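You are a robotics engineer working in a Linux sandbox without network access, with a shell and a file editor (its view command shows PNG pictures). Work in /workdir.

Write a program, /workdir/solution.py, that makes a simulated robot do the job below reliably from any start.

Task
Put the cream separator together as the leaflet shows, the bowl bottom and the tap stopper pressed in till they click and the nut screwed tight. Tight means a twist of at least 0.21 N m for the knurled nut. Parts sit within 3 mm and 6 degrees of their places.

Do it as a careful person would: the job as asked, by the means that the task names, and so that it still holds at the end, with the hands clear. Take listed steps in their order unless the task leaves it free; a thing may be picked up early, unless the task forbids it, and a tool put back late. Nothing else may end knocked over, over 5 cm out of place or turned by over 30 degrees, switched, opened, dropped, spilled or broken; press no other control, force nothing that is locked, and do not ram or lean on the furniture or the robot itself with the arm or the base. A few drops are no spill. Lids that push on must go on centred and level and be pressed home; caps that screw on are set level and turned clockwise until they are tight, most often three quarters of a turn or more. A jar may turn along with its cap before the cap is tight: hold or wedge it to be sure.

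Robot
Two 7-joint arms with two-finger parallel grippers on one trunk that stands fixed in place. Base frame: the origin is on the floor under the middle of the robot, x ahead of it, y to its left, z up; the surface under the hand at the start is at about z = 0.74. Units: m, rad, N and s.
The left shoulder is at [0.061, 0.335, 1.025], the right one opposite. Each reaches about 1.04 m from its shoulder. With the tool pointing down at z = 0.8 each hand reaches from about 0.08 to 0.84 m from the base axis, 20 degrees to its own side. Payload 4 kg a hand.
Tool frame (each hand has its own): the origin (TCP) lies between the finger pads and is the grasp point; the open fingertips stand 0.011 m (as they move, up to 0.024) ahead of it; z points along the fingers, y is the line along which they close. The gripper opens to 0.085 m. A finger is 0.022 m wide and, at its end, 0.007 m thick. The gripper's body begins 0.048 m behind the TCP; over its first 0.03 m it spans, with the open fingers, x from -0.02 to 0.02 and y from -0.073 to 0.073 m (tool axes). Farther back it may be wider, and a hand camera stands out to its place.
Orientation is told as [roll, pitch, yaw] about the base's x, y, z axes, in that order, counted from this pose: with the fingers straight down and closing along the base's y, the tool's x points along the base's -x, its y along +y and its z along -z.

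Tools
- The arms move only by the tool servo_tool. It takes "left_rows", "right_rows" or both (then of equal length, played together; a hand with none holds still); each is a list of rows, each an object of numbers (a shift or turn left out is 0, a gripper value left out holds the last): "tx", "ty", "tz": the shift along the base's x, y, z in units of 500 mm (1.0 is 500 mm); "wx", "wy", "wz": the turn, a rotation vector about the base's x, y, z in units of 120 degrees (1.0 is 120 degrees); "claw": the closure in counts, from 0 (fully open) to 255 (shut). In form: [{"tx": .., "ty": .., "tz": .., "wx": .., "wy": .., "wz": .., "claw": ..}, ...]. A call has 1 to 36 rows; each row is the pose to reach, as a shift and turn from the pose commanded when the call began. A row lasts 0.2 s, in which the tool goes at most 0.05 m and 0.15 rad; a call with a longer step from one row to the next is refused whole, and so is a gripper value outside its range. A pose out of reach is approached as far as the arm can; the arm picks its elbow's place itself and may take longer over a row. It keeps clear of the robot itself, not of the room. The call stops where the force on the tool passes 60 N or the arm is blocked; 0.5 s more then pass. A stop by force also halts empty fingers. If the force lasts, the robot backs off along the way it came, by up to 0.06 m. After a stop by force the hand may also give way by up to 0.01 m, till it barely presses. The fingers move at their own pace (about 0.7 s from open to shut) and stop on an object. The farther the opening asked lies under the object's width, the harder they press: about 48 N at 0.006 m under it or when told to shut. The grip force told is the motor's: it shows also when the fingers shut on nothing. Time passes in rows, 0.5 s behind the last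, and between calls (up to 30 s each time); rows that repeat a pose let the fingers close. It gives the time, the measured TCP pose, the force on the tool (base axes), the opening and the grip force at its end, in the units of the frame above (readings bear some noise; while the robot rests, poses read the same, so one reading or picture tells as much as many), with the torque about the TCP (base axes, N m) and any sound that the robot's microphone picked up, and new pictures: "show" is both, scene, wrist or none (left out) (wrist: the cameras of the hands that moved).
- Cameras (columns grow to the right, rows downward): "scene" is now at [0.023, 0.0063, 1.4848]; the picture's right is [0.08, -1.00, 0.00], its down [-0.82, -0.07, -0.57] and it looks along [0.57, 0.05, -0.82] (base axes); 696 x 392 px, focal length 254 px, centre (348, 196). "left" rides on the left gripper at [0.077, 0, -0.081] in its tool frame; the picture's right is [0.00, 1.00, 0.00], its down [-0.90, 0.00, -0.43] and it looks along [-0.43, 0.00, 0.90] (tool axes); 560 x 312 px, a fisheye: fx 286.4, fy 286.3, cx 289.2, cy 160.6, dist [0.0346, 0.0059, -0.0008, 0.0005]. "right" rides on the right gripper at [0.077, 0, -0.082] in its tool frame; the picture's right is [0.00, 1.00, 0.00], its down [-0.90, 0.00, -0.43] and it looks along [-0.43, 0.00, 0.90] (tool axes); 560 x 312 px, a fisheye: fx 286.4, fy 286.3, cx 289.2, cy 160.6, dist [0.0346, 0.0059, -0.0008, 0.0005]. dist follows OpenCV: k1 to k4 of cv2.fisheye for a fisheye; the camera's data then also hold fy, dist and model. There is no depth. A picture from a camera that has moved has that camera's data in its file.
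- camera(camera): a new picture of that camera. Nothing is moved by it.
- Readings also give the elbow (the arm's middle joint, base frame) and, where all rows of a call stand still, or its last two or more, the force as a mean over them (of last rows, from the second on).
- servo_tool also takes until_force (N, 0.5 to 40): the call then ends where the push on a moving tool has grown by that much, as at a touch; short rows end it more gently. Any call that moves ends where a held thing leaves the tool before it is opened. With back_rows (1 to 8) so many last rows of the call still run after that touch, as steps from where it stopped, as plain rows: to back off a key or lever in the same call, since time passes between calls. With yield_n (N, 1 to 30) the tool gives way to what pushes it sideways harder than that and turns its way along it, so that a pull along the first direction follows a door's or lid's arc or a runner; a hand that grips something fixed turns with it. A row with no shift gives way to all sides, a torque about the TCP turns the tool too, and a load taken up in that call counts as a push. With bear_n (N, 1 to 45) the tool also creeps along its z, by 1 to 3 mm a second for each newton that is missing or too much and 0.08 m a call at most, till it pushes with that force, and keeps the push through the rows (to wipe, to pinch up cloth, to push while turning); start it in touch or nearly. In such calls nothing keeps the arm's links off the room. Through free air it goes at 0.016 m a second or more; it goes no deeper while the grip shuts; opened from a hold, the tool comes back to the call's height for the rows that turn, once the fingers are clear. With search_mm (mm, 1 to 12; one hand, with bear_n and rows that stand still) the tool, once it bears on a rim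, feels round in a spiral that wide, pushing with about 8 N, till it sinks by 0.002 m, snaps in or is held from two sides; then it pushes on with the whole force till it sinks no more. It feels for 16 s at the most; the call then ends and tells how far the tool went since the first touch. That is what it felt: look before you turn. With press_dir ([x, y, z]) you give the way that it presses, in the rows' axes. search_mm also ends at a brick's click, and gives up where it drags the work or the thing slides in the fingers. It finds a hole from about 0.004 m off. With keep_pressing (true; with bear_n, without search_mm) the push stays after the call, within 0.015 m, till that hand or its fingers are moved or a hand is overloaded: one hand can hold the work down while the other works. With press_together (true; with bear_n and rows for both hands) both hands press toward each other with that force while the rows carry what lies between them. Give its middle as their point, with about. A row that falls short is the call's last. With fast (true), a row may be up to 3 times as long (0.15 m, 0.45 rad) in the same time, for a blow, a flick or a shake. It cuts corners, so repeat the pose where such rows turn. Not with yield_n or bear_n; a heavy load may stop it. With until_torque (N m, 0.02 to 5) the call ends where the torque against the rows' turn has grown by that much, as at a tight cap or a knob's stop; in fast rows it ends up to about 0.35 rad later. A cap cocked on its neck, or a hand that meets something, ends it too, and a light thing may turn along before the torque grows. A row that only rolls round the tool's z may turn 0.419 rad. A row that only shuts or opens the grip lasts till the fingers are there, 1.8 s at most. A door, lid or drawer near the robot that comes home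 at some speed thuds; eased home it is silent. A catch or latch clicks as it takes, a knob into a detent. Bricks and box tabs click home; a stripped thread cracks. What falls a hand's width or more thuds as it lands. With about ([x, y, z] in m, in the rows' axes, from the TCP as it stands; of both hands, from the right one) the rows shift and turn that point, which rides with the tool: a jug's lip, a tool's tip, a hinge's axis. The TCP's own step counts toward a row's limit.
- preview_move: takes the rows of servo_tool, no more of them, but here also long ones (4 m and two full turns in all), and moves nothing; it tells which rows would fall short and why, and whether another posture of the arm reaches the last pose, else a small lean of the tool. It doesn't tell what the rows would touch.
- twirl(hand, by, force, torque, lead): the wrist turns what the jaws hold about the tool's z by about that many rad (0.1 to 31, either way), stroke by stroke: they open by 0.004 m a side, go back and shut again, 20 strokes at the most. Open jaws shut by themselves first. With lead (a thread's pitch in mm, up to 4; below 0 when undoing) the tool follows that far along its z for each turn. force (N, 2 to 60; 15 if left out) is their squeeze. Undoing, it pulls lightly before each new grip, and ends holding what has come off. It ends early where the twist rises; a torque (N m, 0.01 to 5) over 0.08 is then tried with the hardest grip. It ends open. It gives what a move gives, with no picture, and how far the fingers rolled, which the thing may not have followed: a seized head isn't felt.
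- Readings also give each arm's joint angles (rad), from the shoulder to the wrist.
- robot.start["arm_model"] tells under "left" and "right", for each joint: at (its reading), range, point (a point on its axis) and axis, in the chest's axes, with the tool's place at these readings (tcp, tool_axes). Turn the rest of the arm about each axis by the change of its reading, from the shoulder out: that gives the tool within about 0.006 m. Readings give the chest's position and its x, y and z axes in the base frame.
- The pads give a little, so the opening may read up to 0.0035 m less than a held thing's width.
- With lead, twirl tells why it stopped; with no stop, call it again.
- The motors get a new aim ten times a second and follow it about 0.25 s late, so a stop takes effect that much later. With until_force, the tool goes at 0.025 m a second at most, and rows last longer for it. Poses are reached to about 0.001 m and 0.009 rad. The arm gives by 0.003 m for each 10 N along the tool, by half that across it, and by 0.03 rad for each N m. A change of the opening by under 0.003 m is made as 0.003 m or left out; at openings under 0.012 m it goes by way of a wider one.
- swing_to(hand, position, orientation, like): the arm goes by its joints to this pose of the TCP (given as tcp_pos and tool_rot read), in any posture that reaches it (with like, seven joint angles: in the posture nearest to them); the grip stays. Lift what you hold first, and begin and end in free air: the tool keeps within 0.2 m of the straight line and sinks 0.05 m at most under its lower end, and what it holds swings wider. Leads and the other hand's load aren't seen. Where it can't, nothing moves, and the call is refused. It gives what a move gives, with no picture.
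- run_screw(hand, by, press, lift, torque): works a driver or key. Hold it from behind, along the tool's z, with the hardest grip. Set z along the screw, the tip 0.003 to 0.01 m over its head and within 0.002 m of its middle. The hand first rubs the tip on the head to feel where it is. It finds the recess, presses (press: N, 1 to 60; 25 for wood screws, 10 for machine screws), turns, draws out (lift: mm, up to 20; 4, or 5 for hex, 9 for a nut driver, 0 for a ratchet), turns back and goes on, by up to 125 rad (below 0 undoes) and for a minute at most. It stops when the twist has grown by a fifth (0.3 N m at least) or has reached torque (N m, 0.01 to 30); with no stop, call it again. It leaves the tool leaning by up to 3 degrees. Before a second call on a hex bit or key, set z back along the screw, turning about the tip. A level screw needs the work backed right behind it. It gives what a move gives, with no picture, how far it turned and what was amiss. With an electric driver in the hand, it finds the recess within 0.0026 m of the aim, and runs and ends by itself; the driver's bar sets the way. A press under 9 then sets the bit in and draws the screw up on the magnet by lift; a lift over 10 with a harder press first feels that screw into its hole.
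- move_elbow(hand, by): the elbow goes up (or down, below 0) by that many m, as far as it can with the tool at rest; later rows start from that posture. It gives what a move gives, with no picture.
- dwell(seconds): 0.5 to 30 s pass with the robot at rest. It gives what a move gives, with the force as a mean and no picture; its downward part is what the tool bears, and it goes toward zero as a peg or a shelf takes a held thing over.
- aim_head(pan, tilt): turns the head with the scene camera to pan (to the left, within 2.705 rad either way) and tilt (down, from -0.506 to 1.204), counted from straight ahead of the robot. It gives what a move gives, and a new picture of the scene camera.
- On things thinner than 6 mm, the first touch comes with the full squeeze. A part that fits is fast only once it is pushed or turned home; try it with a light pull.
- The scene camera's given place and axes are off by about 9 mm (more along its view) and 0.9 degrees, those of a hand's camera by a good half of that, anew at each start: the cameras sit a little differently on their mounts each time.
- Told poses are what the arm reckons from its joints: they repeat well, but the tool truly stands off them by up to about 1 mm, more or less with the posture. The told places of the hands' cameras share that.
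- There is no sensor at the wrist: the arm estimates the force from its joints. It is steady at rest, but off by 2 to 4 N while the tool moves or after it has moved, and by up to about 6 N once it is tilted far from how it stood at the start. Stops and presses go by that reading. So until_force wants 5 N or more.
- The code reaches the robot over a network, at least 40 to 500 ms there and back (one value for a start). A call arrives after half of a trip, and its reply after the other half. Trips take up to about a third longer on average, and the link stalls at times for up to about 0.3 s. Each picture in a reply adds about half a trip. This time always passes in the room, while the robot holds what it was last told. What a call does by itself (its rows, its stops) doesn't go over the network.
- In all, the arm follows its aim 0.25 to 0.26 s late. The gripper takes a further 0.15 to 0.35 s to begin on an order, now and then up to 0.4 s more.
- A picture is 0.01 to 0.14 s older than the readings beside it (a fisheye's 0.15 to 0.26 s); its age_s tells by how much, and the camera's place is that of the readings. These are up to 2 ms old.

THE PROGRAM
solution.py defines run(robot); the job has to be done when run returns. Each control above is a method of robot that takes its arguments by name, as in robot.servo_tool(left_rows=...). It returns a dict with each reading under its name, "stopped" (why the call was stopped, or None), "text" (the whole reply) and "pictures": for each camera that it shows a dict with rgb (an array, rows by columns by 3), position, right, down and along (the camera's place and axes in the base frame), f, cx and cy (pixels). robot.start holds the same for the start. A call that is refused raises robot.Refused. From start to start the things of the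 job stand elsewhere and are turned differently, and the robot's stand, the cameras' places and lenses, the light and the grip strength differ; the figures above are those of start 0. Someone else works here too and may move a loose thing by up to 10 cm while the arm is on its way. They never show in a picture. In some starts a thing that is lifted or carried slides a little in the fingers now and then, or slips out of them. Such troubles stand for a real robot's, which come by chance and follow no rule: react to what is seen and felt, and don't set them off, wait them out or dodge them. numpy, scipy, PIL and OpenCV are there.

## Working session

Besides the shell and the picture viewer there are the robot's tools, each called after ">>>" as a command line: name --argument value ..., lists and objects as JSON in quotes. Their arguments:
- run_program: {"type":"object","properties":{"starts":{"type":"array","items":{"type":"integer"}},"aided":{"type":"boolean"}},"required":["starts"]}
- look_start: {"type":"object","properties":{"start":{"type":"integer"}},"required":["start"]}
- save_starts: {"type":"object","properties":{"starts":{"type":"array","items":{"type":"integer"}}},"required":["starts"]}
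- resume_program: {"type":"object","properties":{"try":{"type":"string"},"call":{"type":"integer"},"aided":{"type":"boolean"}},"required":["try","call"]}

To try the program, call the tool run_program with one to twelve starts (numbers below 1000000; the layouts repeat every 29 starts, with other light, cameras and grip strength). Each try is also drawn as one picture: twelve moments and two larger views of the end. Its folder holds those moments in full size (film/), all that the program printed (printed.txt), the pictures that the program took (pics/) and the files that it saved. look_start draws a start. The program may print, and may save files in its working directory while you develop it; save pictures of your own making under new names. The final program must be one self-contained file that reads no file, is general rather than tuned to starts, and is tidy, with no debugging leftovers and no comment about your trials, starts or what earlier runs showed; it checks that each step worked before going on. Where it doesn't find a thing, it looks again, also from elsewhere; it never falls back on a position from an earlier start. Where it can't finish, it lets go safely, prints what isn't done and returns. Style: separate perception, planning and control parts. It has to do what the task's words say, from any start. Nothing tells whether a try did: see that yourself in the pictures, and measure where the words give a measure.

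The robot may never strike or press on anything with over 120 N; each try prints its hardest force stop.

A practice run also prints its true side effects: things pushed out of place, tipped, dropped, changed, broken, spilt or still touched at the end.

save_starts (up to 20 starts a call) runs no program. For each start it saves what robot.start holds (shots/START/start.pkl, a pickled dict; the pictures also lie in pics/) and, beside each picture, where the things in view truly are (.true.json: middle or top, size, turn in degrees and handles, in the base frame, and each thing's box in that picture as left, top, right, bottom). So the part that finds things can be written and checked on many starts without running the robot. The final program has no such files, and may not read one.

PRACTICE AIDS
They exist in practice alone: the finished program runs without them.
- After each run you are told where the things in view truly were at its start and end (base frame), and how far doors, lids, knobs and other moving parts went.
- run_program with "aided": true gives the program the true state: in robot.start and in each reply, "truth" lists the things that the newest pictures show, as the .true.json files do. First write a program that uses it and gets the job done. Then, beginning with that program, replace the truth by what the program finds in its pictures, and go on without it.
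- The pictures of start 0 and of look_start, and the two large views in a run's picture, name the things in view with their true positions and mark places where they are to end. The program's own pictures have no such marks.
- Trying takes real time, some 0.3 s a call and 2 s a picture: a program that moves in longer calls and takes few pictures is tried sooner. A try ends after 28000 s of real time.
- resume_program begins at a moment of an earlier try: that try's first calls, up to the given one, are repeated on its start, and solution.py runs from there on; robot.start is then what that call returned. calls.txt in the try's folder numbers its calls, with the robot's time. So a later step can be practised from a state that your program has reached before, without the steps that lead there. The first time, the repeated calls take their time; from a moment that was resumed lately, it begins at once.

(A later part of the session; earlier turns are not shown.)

```bash
cd /workdir; python3 my/lg.py 039_start3001 120 265 | cut -c1-200 | head -220
```

```text
121 t253 l17 p[470.  501. 1141.6] F[-1.4 -0.8 1.7] g84.7
122 t255 swing_to left p[470.6 500.1 1140.5] F[-1.3 -0.7 0.7] g84.7
123 t258 r8 p[610.3 -361.1 912. ] F[0.1 0. -1.8] g84.7
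  rest cone disc True s0.71 p[565.1 -359.1 761.5] d[-0.1 -0.5 -0. ] t0.0
  rest necked disc True s0.72 p[655.4 -271.4 761.5] d[0.4 -0.4 -0. ] t0.0
  rest rubber ring True s0.58 p[653.1 -361.4 760. ] d[0.2 -0.3 -0.1] t0.0
  rest tap stopper True s0.76 p[612.4 -487.6 746.6] d[0.6 -0.6 -0.7] t79.4
  plan rubber ring right finalTrue c2.1 lean-42 tilt42/42 drop4 h0.6 2s
126 t263 r8 p[615.2 -356.3 865.6] F[0.7 1.6 1.1] g14.8
127 t265 r6 {until_force: 16.0} p[619.1 -351.9 830.6] F[0.7 2. -1.7] g14.8
  rest cone disc True s0.62 p[565.2 -359.  761.4] d[0.1 0.1 -0.1] t0.0
  rest necked disc True s0.67 p[655.5 -271.5 761.6] d[0.1 -0.1 0.1] t0.0
  rest rubber ring True s0.61 p[653.2 -361.3 759.9] d[0.2 0.1 -0.1] t0.0
  rest tap stopper True s0.76 p[612.2 -487.7 745.8] d[-0.2 -0.1 -0.8] t79.1
130 t269 r4 {until_force: 10.0} p[618.8 -352.  785.5] F[1.8 2.3 1.1] g14.8
131 t270 r1 p[618.8 -352.  785.7] F[1.8 2.3 1.3] g5.2
132 t273 r3 {until_force: 18.0} p[619.2 -352.1 830.9] F[2.  3. -1.2] g5.2
  held rubber ring s0.62 d[0.1 -0.3 0.1] r[-1.4 -0.2 -0.1]
135 t280 r25 p[658.6 19.2 887.4] F[-0.2 0.9 -0.6] g5.2
  held rubber ring s0.50 d[0.1 -0.1 0.1] r[-0.2 0.7 -0.3]
138 t283 r1 p[658.3 18.7 887.2] F[1.7 1.2 -1.1] g5.2
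139 t284 r3 {until_force: 8.0} p[658.3 18.7 871.2] F[0.1 1.1 0. ] g5.2
##  rubber ring: rests 3.2 mm over its place
140 t285 r1 p[658.4 18.6 871.5] F[0.1 1.1 0. ] g5.2
141 t286 r1 p[658.4 18.6 871.5] F[0.1 1.1 0. ] g14.8
142 t288 r3 p[658.6 18.8 916.4] F[0.8 2. -1.7] g14.8
145 t293 r18 p[645.7 31. 952.6] F[0.8 0.6 -1.1] g85.3
146 t294 r1 p[644.6 32. 954.2] F[1. -0.2 -1. ] g85.3
##  rubber ring: seen at [-0.1 -0.2 3.6] tilt 0.9 yaw -0.0 score 0.42
149 t297 r5 p[605.  48.8 936.6] F[0.3 -0.2 0. ] g85.3
152 t302 r17 p[672.8 45.1 959.9] F[-0.3 1.  0.1] g85.3
##  rubber ring: seen at [-0.5 -0.4 3.4] tilt 1.7 yaw 0.0 score 0.50
## Step 2: the rubber ring does not sit right.
155 t310 r19 p[647.8 32.8 955.8] F[-0.5 0.7 -1.1] g85.3
159 t315 r5 p[604.9 49.4 935.8] F[-0.9 -0.8 -0.4] g85.3
  found rubber ring False s0.57 c[675.8 48.8 846.5] t4
162 t318 r5 p[617.8  15.6 1059.9] F[-0.5 -0.1 -1.5] g85.3
165 t321 r3 p[536.1 -31.5 1020.4] F[0.4 -1. -1.9] g85.3
168 t325 r9 p[674.5 -110.8 1020.3] F[-0.4 -1. -0.2] g85.3
  rest milk float True s0.59 p[807.2 27.5 740. ] d[0.7 -0.2 -0. ] t0.0
  rest knurled nut True s0.74 p[705.8 166.2 740. ] d[0.2 -0.2 0. ] t0.0
  search rubber ring OpenGround 0s None
  search rubber ring OpenGround 1s None
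  search rubber ring Ledges 2s s0.29 c[641.1 89.9 750.5] t5
  search rubber ring Ledges 20s s0.37 c[675.1 48.8 849.3] t5
171 t352 r9 p[638.6 26.8 998.7] F[1.3 -0.6 -1. ] g85.3
174 t354 r3 p[595.9  3.2 975.6] F[1.6 -0.4 -1.7] g85.3
  found rubber ring False s0.58 c[675.  49.4 846.5] t4
177 t359 r14 p[469.1 -501.1 1140.5] F[0.6 0.5 0.7] g85.3
178 t361 swing_to right p[468.9 -500.4 1139.6] F[1.1 0.3 -1. ] g85.3
179 t362 l1 p[470.7 500. 1140.3] F[-2.2 0.8 1.4] g84.7
183 t367 l7 p[693.4 458.1 1095.8] F[-0.6 0.1 0.2] g84.7
186 t371 l8 p[694.8 157.2 1094.6] F[-0.8 1.1 -0.5] g84.7
189 t375 l7 p[439.5 157.2 1099.5] F[-1.8 0.5 0.4] g84.7
192 t378 l9 p[470.6 500. 1140. ] F[-1.4 0.7 0.3] g84.7
193 t379 l1 p[470.6 500.1 1139.9] F[-1.2 0.4 0.4] g84.7
194 t381 swing_to left p[470.6 500. 1139.5] F[-0.5 1.  0.3] g84.7
195 t382 r1 p[468.9 -500.3 1139.5] F[0.4 0. -1.6] g85.3
199 t387 r7 p[683.8 -460.1 1097.5] F[0.5 -0.3 -1.6] g85.3
202 t392 r8 p[684.6 -158.9 1096.6] F[-0.7 0.4 -0.1] g85.3
205 t396 r7 p[430.9 -159.5 1102.7] F[0.8 0. 0.6] g85.3
208 t401 r9 p[469.4 -498.6 1140.9] F[0.8 -1.  0.5] g85.3
  search rubber ring OpenGround 2s s0.25 c[1081.8 702.1 754.9] t5
  search rubber ring OpenGround 18s s0.57 c[1042.9 699.6 785.2] t91
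## Step 2: the rubber ring is out of the cameras reach.
209 t425 r15 p[645.  31.7 956. ] F[-0.3 -1.8 -2.3] g85.3
212 t429 r5 p[604.5 49.8 936.9] F[1.5 -0.6 -1. ] g85.3
  found rubber ring False s0.57 c[676.  48.9 846.1] t4
215 t433 r5 p[617.9  16. 1060.5] F[-0.2 0.3 -0.6] g85.3
218 t436 r3 p[535.8 -31. 1021.3] F[-0.4 -1. -2.2] g85.3
221 t440 r9 p[675.1 -111.5 1020. ] F[-1.4 -0.7 -1.1] g85.3
  rest milk float True s0.58 p[807.  27.4 740. ] d[-0.2 -0.1 0. ] t0.0
  rest knurled nut True s0.72 p[705.6 166.1 740. ] d[-0.2 -0.1 0. ] t0.0
  search rubber ring OpenGround 0s None
  search rubber ring OpenGround 0s None
  search rubber ring Ledges 2s s0.38 c[675.  49.9 847.7] t3
  search rubber ring Ledges 20s s0.38 c[675.  49.9 847.7] t3
224 t466 r9 p[638.1 29.6 997.9] F[-1.2 -1.7 0.5] g85.3
227 t469 r3 p[595.6  4.7 974.2] F[2.2 -1.5 -0.3] g85.3
  found rubber ring False s0.57 c[675.5 48.8 846.8] t5
230 t475 r14 p[469.1 -499.4 1140.4] F[-1.  1.1 -0.5] g85.3
231 t477 swing_to right p[469.1 -499.9 1140. ] F[1.1 -0.4 -1.3] g85.3
232 t478 l1 p[471.  500. 1140.5] F[-2.2 0.6 0. ] g84.7
233 t480 l4 p[439.4 376.6 1099.7] F[-1.  0.5 -1.2] g84.7
236 t483 l7 p[694.7 377.2 1094.5] F[-1.9 1.1 0. ] g84.7
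239 t486 l8 p[694.9  77.7 1094.3] F[-2.8 1.3 -0.1] g84.7
242 t490 l7 p[439.4  76.9 1099.2] F[-1.4 0.5 -0.5] g84.7
245 t494 l11 p[471.6 498.9 1140. ] F[-1.5 0.8 0.4] g84.7
246 t496 l1 p[471.  499.8 1139.9] F[-0.7 0.5 0.7] g84.7
247 t498 swing_to left p[471.  500.1 1139.9] F[-0.8 0.5 -0.1] g84.7
248 t499 r1 p[469.1 -499.7 1140.1] F[0.2 -0.5 -0.9] g85.3
249 t500 r4 p[430.3 -379. 1102.9] F[-0.2 -1.6 -1.9] g85.3
252 t504 r7 p[683.1 -380.6 1097.8] F[0.4 -0.6 -0.3] g85.3
255 t508 r8 p[684.7 -79.4 1097.6] F[-1. -0.5 -1. ] g85.3
258 t512 r7 p[430.8 -79.6 1102.8] F[-0.5 -0.7 -0.1] g85.3
261 t517 r11 p[469. -498.9 1139.7] F[0.3 0.2 -0.5] g85.3
  search rubber ring OpenGround 2s s0.25 c[1091.8 700.6 754.1] t3
  search rubber ring OpenGround 19s s0.58 c[1054.7 699.8 785.3] t91
## Step 2: the rubber ring is out of the cameras reach.
262 t543 r15 p[645.  31.6 956. ] F[-0.9 -0.1 -1. ] g85.3
265 t548 r5 p[605.7 48.7 936.4] F[-1. -1.2 -1.4] g85.3
```

```bash
cd /workdir; cat my/fv.py; ls runs/039_start3001/pics | sed -n 1,400p | grep png | tr '\n' ' ' | cut -c1-2500; python3 my/lg.py 039_start3001 1000 1035 | cut -c1-200
```

```text
from dv import *
import json
def fits(run):
    F,M=pickle.load(open(f'/workdir/runs/{run}/fits.pkl','rb'));M={h:Pose(*M[h]) for h in M}
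    I={f[1]['n']:f[1] for f in F if f[0]=='view'}
    files=sorted(glob.glob(f'/workdir/runs/{run}/pics/*.png'),key=lambda f:int(f.split('/')[-1].split('_')[0]));files=dict(zip(sorted(I),[f for f in files if not f.split('/')[-1].startswith('000')]))
    G={h:np.ones(3,np.float32) for h in M}
    def view(n):
        i=I[n];f=files[n]
        v=View({**i['pic'],'rgb':cv2.imread(f)[...,::-1]},Pose(*i['tool']),M[i['hand']],i['gap'],G[i['hand']]);v.name=str(n);v.info=i;v.hand=i['hand'];return v
    if len(I)>=8 and min(I)<10:
        for ns in (sorted(I)[:4],sorted(I)[4:8]): G[I[ns[0]]['hand']][:]=colour_gains([view(n) for n in ns])
    return [(f[0],f[1],Thing(f[2][0],SHAPES[f[2][0]],Pose(f[2][1],f[2][2]),f[2][3])) for f in F if f[0] not in('view','plan') and f[2]],view,I
if __name__=='__main__':
    run=sys.argv[1];F,view,I=fits(run);ims=[]
    for a in sys.argv[3:]:
        n=int(a.rstrip('rf'));n=min(I,key=lambda k:abs(k-n-0.6));v=view(n);T=[t for k,ns,t in F if n==ns[-1]]
        if a[-1]=='f' or not T: ims.append(draw(v,T,1));continue
        t=min(T,key=lambda t:np.linalg.norm(t.centre-v.tool.p))
        ims.append(draw(v,[] if a[-1]=='r' else [t],crop=(t.centre,t.shape.radius*1.15),text=f'{n} {t.name} {t.score:.2f}',size=420))
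    mont(ims,'/workdir/my/a.png',int(sys.argv[2]))
000_left.png 000_right.png 000_scene.png 009_left.png 013_left.png 016_left.png 020_left.png 025_right.png 029_right.png 032_right.png 036_right.png 042_left.png 046_left.png 049_left.png 053_left.png 056_left.png 060_left.png 068_right.png 072_right.png 075_right.png 079_right.png 082_right.png 086_right.png 093_left.png 096_left.png 1000_right.png 1003_right.png 1006_right.png 1009_right.png 1014_right.png 1017_right.png 101_left.png 1020_right.png 1023_right.png 1026_right.png 1029_right.png 1032_right.png 1038_left.png 1041_left.png 1044_left.png 1047_left.png 1054_right.png 1057_right.png 1060_right.png 1063_right.png 1068_right.png 1071_right.png 1074_right.png 1077_right.png 107_left.png 1080_right.png 1083_right.png 1086_right.png 1089_right.png 1092_right.png 1095_right.png 1099_right.png 1104_right.png 1107_right.png 1114_right.png 1117_right.png 1120_right.png 1123_right.png 1126_right.png 1130_right.png 1136_right.png 1139_right.png 113_left.png 1146_right.png 1149_right.png 1152_right.png 1156_right.png 1161_right.png 1164_right.png 1171_right.png 1174_right.png 1177_right.png 1181_right.png 1186_right.png 1189_right.png 118_left.png 1196_right.png 1199_right.png 1202_right.png 1206_right.png 1211_right.png 1214_right.png 1222_right.png 1225_right.png 1228_right.png 1232_right.png 1237_right.png 1240_right.png 1247_right.png 1250_right.png 1253_right.png 1257_right.png 1262_right.png 1265_right.png 126_left.png 1272_right.png 1275_right.png 1278_right.png 1282_right.png 1287_right.png 1290_right.png 1297_right.png 1300_right.png 1303_right.png 1306_right.png 130_left.png 1312_right.png 1315_right.png 1322_right.png 1325_right.png 1330_left.png 1334_left.png 1339_left.png 1342_left.png 1354_left.png 1357_left.png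 1360_left.png 1363_left.png 1368_left.png 1371_left.png 1379_left.png 1382_left.png 1385_left.png 1388_left.png 1391_left.png 1394_left.png 1397_left.png 1402_left.png 1407_left.png 140_left.png 1414_left.png 1418_left.png 1421_left.png 1424_left.png 1428_left.png 1433_left.png 1436_left.png 1443_left.png 1446_left.png 1449_left.png 1452_left.png 1456_left.png 145_left.png 1461_left.png 1464_left.png 1471_left.png 1474_left.png 1477_left.png 1482_right.png 1486_right.png 1491_right.png 1494_right.png 1501_right.png 1504_right.png 1507_right.png 1513_left.png 1517_left.png 151_right.png 1520_left.png 1524_left.png 1529_left.png 1532_left.png 1539_left.png 1542_left.png 1545_left.png 1550_right.png 1553_right.png 1557_right.png 155_right
1001 t2143 r7 p[429.9 -159.3 1102.4] F[0.5 -0.7 -2.2] g85.3
1004 t2147 r9 p[468.9 -498.9 1139.8] F[0.9 -2.2 -1.3] g85.3
  search rubber ring OpenGround 2s s0.24 c[1083.4 702.8 754.8] t4
  search rubber ring OpenGround 17s s0.57 c[1043.  699.5 785.2] t91
## Step 2: the rubber ring is out of the cameras reach.
1005 t2170 r15 p[644.9 33.6 954.5] F[-0.1 -1.4 -2.1] g85.3
1008 t2174 r5 p[604.7 49.7 936.6] F[0.6 -0.4 -1.9] g85.3
  found rubber ring False s0.56 c[676.  48.7 846.9] t4
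1011 t2177 r5 p[617.4  16. 1060.5] F[1.4 -0.3 -3.3] g85.3
1014 t2180 r3 p[535.5 -31.4 1020.6] F[1.6 -0.5 -2.1] g85.3
1017 t2184 r9 p[674.9 -111.1 1020. ] F[0.1 -1.3 -1.8] g85.3
  rest milk float True s0.59 p[806.3 27.4 740. ] d[-0.6 -0.1 0. ] t0.0
  rest knurled nut True s0.75 p[705.2 166.2 740. ] d[-0.4 0.1 0. ] t0.0
  search rubber ring OpenGround 0s None
  search rubber ring OpenGround 0s None
  search rubber ring Ledges 1s s0.55 c[674.8 50.1 847.4] t3
  search rubber ring Ledges 19s s0.55 c[674.8 50.1 847.4] t3
1020 t2210 r9 p[638.1 28.5 997. ] F[1.5 -1. -0.4] g85.3
1023 t2213 r3 p[596.1  5.3 973.2] F[0.2 -0.5 -1.2] g85.3
  found rubber ring True s0.58 c[674.5 49.5 847.2] t3
1026 t2216 r3 p[643.6 31.7 957.8] F[1.1 -0.3 -1.5] g85.3
1029 t2219 r3 p[613.1 14.3 939.5] F[0.7 -0.5 -2.2] g85.3
##  rubber ring: seen at [0.1 -0.5 1.8] tilt 4.7 yaw 0.0 score 0.57
== step 2 after call 1031
1032 t2224 r12 p[777.5 -394.8 915. ] F[1.7 0.1 -1.9] g85.3
  rest milk distributor True s0.71 p[820.8 -394.9 740. ] d[0.2 -0.2 -0. ] t0.0
  plan milk distributor right finalTrue c0.6 lean20 tilt20/20 drop0 h38 0s
1035 t2227 r1 p[790.8 -394.7 888. ] F[1.7 -0.6 -2.9] g40.0
```

```bash
cd /workdir/my; export OMP_NUM_THREADS=1 OPENBLAS_NUM_THREADS=1; python3 fv.py 039_start3001 4 146r 149r 152r 159r 171r 174r 1026r 1029r 146 149 152 159
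```

```text
(no output)
```

View /workdir/my/a.png

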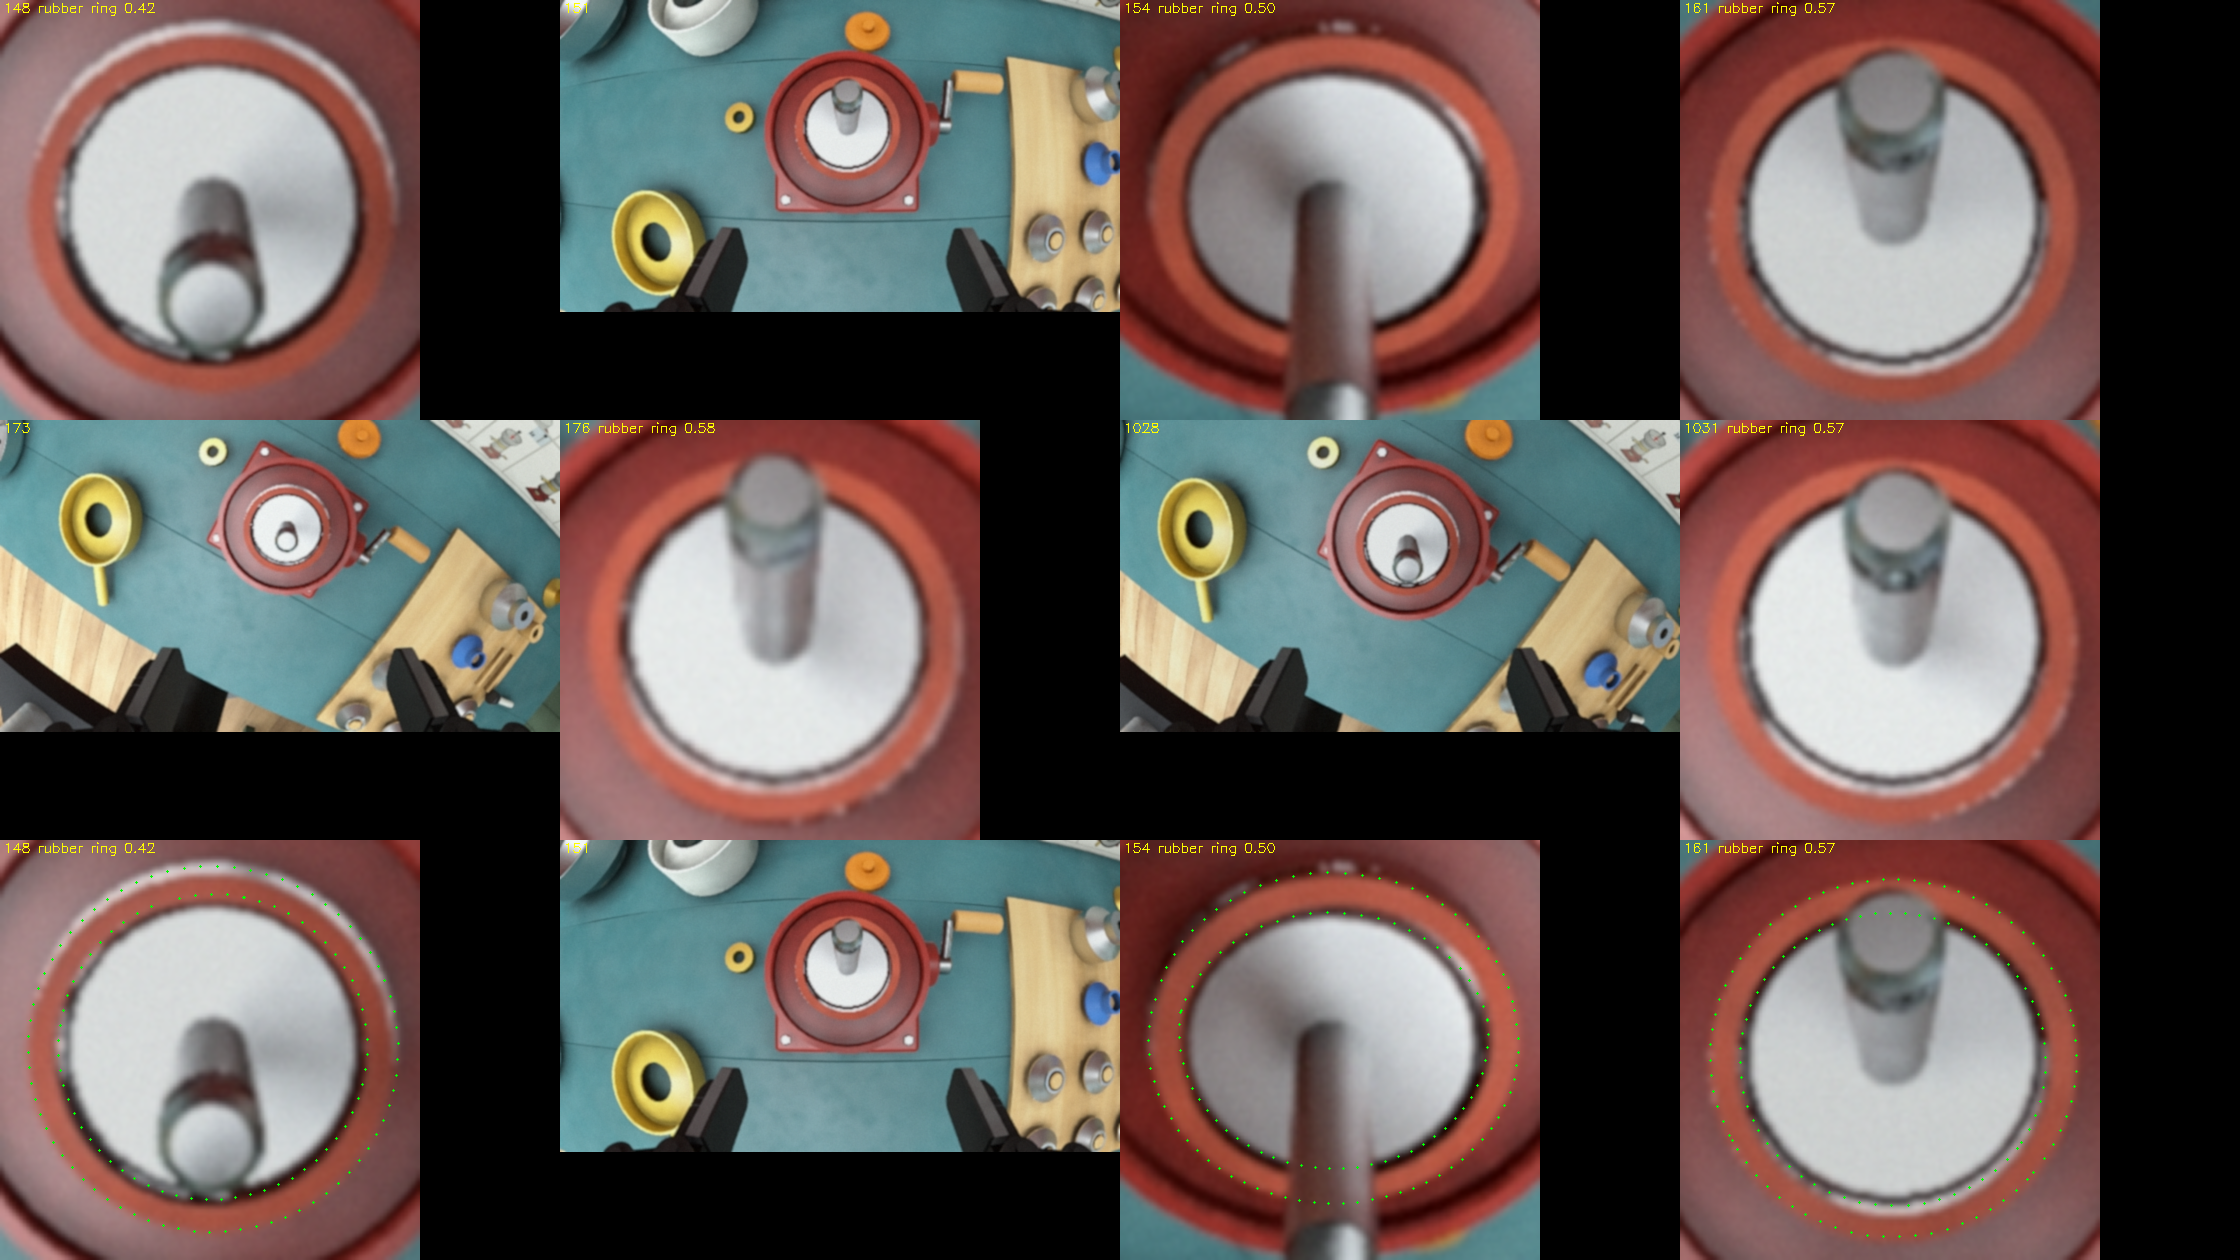

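```bash
cd /workdir; cat my/ver.py; cat my/devrun.py; python3 my/ver.py 039_start3001
```

```text
# last seen truth of every part against its seat (aided runs)
import sys,pickle,numpy as np
sys.path.insert(0,'/workdir/my')
for run in sys.argv[1:]:
    F,M=pickle.load(open(f'/workdir/runs/{run}/fits.pkl','rb'));st=pickle.load(open(f'/workdir/runs/{run}/state00.pkl','rb'))
    b=np.round(st['fix'][0][1][:2]/0.025)*0.025;last={};discs={}
    for f in F:
        if f[0]=='view':
            for x in f[1]['truth'] or []:
                c=np.array(x['centre']);v=np.r_[(c[:2]-b)*1000,(c[2]-.74)*1000,x.get('tilt') or 0,x.get('yaw') or 0]
                if x['name']=='cone disc':
                    if np.hypot(*v[:2])<10 and v[2]<145: discs[round(v[2]/4-0.0)]=v
                else: last[x['name']]=v
    o=''
    for n,v in last.items():
        if n in('drying board',):continue
        o+=f" | {n.split()[-1][:4] if 'spout' not in n else n[:4]} {v[0]:.0f},{v[1]:.0f},{v[2]:.0f}"+(f' t{v[3]:.0f}' if v[3]>1.5 else '')+(f' y{v[4]:.0f}' if 'spout' in n else '')
    print(run,o,'| discs',[f'{v[2]:.0f}' for k,v in sorted(discs.items())])
import sys,pickle,time,glob,os,traceback,re;sys.path.insert(0,'/workdir/my')
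import sol;from sol import *
if __name__!="devrun" or "dv" not in sys.modules: np.set_printoptions(precision=1,suppress=True,linewidth=170)
class Tap:
    def __init__(s,robot,start,n0=0):
        s.robot=robot;s.start=start;s.Refused=robot.Refused;s.n=n0;s.log=open('log.txt','w',buffering=1);s.t0=time.time();s.last=start
    def __getattr__(s,tool):
        def f(**k):
            s.n+=1
            try: r=getattr(s.robot,tool)(**k)
            except s.robot.Refused as e:
                s.log.write(f'{s.n} {tool} REFUSED {e}\n');raise
            s.last={**s.last,**r}
            h=k.get('hand') or k.get('camera') or ('left' if 'left_rows' in k else 'right')
            o={a:(len(b) if a.endswith('rows') else b) for a,b in k.items() if a not in('hand','camera','position','orientation','like')}
            extra=[l for l in r["text"].split("\n") if l and not re.match(r"(time|left_|right_|chest|head pan|\w+ joints allow|stopped in)",l)]
            if h in HANDS and tool!='camera': s.log.write(f"{s.n} t{r['time']:.0f} w{time.time()-s.t0:.0f} {tool} {h} {o} p{np.array(r[h+'_tcp_pos'])*1000} F{np.array(r[h+'_force'])} g{r[h+'_finger_gap']*1000:.1f} {'STOP '+str(r["stopped"])[:90] if r['stopped'] else ''} {' '.join(extra)[:500] if tool!='camera' else ''}\n")
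            return r
        return f
FITS=[]
def pk(t): return (t.name,t.pose.p,t.pose.R,t.score)
def unpk(d): return Thing(d[0],SHAPES[d[0]],Pose(d[1],d[2]),d[3])
def install(tap):
    look=Arm.look
    def look2(a):
        v=look(a);p=tap.last['pictures'][a.hand]
        v.info=dict(n=tap.n,hand=a.hand,pic={k:p[k] for k in p if k!='rgb'},tool=(v.tool.p,v.tool.R),gap=v.gap,truth=tap.last.get('truth'),q=a.read('joint angles'))
        FITS.append(('view',v.info));return v
    Arm.look=look2
    fh=sol.fit_held
    def fh2(held,view,*a,**k):
        r,sl=fh(held,view,*a,**k);FITS.append(('held',[view.info['n']],pk(Thing(r.name,r.shape,view.tool@r.pose,r.score)),pk(held),[pk(t) for t in a[0]]))
        d=offset_of(r.pose,held.pose,held.pose.local(np.zeros(3)));tap.log.write(f'   held {r.name} s{r.score:.2f} d{d[:3]*1000} r{d[3:]/DEG} {"SLID" if sl else ""}\n');return r,sl
    fs=sol.fit_seated
    def fs2(thing,views,*a):
        r=fs(thing,views,*a);FITS.append(('seat',[v.info['n'] for v in views],pk(r),pk(thing),[pk(t) for t in a[0]]));return r
    sol.fit_seated=fs2
    sol.fit_held=fh2
    cf=Scene.confirm
    def cf2(s,thing,views,latest):
        b=thing.pose;cf(s,thing,views,latest);FITS.append(('rest',[v.info['n'] for v in views],pk(thing)))
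        tap.log.write(f'   rest {thing.name} {thing in s.loose} s{thing.score:.2f} p{thing.pose.p*1000} d{(thing.pose.p-b.p)*1000} t{thing.pose.tilt/DEG:.1f}\n')
    Scene.confirm=cf2
    se=Scene.search
    def se2(s,name,views,ground,region,tilts):
        t0=time.process_time();r=se(s,name,views,ground,region,tilts)
        FITS.append(('search',[v.info['n'] for v in views],pk(r) if r else None,[pk(t) for t in s.things],name,ground.__name__,np.packbits(region)))
        tap.log.write(f'   search {name} {ground.__name__} {time.process_time()-t0:.0f}s '+(f's{r.score:.2f} c{r.centre*1000} t{r.pose.tilt/DEG:.0f}' if r else 'None')+'\n');return r
    Scene.search=se2
    bo=Scene.bears_out
    def bo2(s,thing,views):
        r=bo(s,thing,views);FITS.append(('found',[v.info['n'] for v in views],pk(thing),[pk(t) for t in s.things]))
        tap.log.write(f'   found {thing.name} {r} s{thing.score:.2f} c{thing.centre*1000} t{thing.pose.tilt/DEG:.0f}\n');return r
    Scene.bears_out=bo2
    def nt2(s,thing,*a,nt=None,**k):
        t0=time.process_time();t=nt(s,thing,*a,**k);FITS.append(('plan',[tap.n],pk(thing),[pk(t) for t in s.things]))
        if not t: tap.log.write(f'   noplan {thing.name} {time.process_time()-t0:.0f}s\n')
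        if t:
            l=(t.pick.part.inverse()@t.pick.tool);tap.log.write(f"   plan {thing.name} {t.hand} final{t.final} c{t.cost:.1f} lean{np.sign(l.R[2,0])*angle_between(-l.axis,UP)/DEG:.0f} tilt{angle_between(-t.pick.tool.axis,UP)/DEG:.0f}/{angle_between(-t.place.tool.axis,UP)/DEG:.0f} drop{t.place.drop*1000:.0f} h{t.grip.height} {time.process_time()-t0:.0f}s\n")
        return t
    for nm in ('next_transfer','put_aside'): setattr(Planner,nm,(lambda f:lambda s,*a:nt2(s,*a,nt=f))(getattr(Planner,nm)))
    iw=Job.in_the_way
    def iw2(s,thing):
        t0=time.process_time();r=iw(s,thing)
        if r or time.process_time()-t0>5: tap.log.write(f'## ASIDE {r and r.name} {time.process_time()-t0:.0f}s\n')
        return r
    Job.in_the_way=iw2
    def pr(*a,**k):
        if not any(w in str(a[0]) for w in('rests','seen at','pressed','started','twirled','base s')): print(*a,**k)
        tap.log.write('## '+' '.join(map(str,a))+'\n')
    sol.print=pr
def save(job,tap,step):
    sc=job.scene
    st=dict(step=step,n=tap.n,time=tap.last['time'],readings={k:v for k,v in job.rig.readings.items()},mounts={h:(a.mount.p,a.mount.R) for h,a in job.arms.items()},aims={h:(a.aim.p,a.aim.R) for h,a in job.arms.items()},
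      offsets={h:a.offset for h,a in job.arms.items()},gains={h:a.gains for h,a in job.arms.items()},table=sc.table,fix=[pk(t) for t in(sc.base,sc.board,sc.leaflet)],loose=[pk(t) for t in sc.loose],mounted=[pk(t) for t in sc.mounted],active=job.active and job.active.hand,surveys=job.surveys,shunned=[(h,p.p,p.R) for h,p in job.shunned],missing=[pk(t) for t in sc.missing])
    st['readings']['pictures']={h:{k:v for k,v in p.items() if k!='rgb'} for h,p in tap.start['pictures'].items()}
    pickle.dump(st,open(f'state{step:02d}.pkl','wb'));tap.log.write(f'== step {step} after call {tap.n}\n')
    pickle.dump((FITS,st['mounts']),open('fits.pkl','wb'))
def load_scene(st):
    sc=Scene.__new__(Scene);sc.table=st['table'];sc.base,sc.board,sc.leaflet=map(unpk,st['fix']);sc.loose=list(map(unpk,st['loose']));sc.mounted=list(map(unpk,st['mounted']));sc.missing=list(map(unpk,st.get('missing',[])));sc.misses=[];return sc
def begin(robot):
    st=None
    if robot.start['time']>0:
        src=open('/workdir/my/resume.txt').read().split()[0]
        S=[pickle.load(open(f,'rb')) for f in sorted(glob.glob(f'/workdir/runs/{src}/state*.pkl'))]
        W=open('/workdir/my/resume.txt').read().split(None,2)
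        if len(W)>1: S=[s for s in S if s['step']==int(W[1])]
        st=min(S,key=lambda s:np.abs(np.r_[s['readings']['left_tcp_pos'],s['readings']['right_tcp_pos']]-np.r_[robot.start['left_tcp_pos'],robot.start['right_tcp_pos']]).sum()+1e-5*abs(s['time']-robot.start['time']))
    tap=Tap(robot,st['readings'] if st else robot.start,st['n'] if st else 0);install(tap);job=Job(tap)
    if st:
        for h,a in job.arms.items(): a.mount=Pose(*st['mounts'][h]);a.aim=Pose(*st['aims'][h])
        job.scene=load_scene(st);job.seats=seats_on(job.scene.base.pose)
        for h,a in job.arms.items():
            if 'gains' in st: a.gains[:]=st['gains'][h]
            if 'offsets' in st: a.offset=st['offsets'][h]
            else: a.offset=np.r_[job.scene.base.pose.p[:2]-st['spindle'][h],0];a.aim=a.aim.shifted(a.offset)
        job.active=job.arms.get(st['active']);job.surveys=st['surveys'];job.shunned=[(h,Pose(p,R)) for h,p,R in st['shunned']]
        if len(W)>1:
            job.rig.readings.update({k:v for k,v in robot.start.items() if k!='pictures'});tap.last={**tap.last,'time':robot.start['time']}
            for a in job.arms.values(): a.aim=a.pose
            job.active=max(job.arms.values(),key=lambda a:np.linalg.norm(a.pose.p-a.parking.p));exec(W[2])
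    else: job.take_stock()
    return job,tap,st['step'] if st else 0
def run(robot,last=99):
    job,tap,k=begin(robot);last=getattr(job,'last',last)
    try:
        while (k:=len(job.scene.mounted))<min(last,len(STEPS)):
            save(job,tap,k)
            try: job.step()
            except Impasse as e: print('FAILED',STEPS[k],e);break
        save(job,tap,k if k==min(last,len(STEPS)) else 99);job.finish();save(job,tap,k if k==min(last,len(STEPS)) else 99)
    except Exception: traceback.print_exc(file=sys.stdout,limit=-4);save(job,tap,99)
039_start3001  | ring 0,0,105 | dist 0,0,131 | disc 0,0,149 | hood 0,-1,138 | skim 1,35,125 y-90 | crea -20,7,170 y-90 | cham 1,1,201 | tank 0,1,260 | floa 0,0,204 | bott 0,0,137 | nut 0,0,175 | discs ['119', '123', '127', '131', '135', '139']
```

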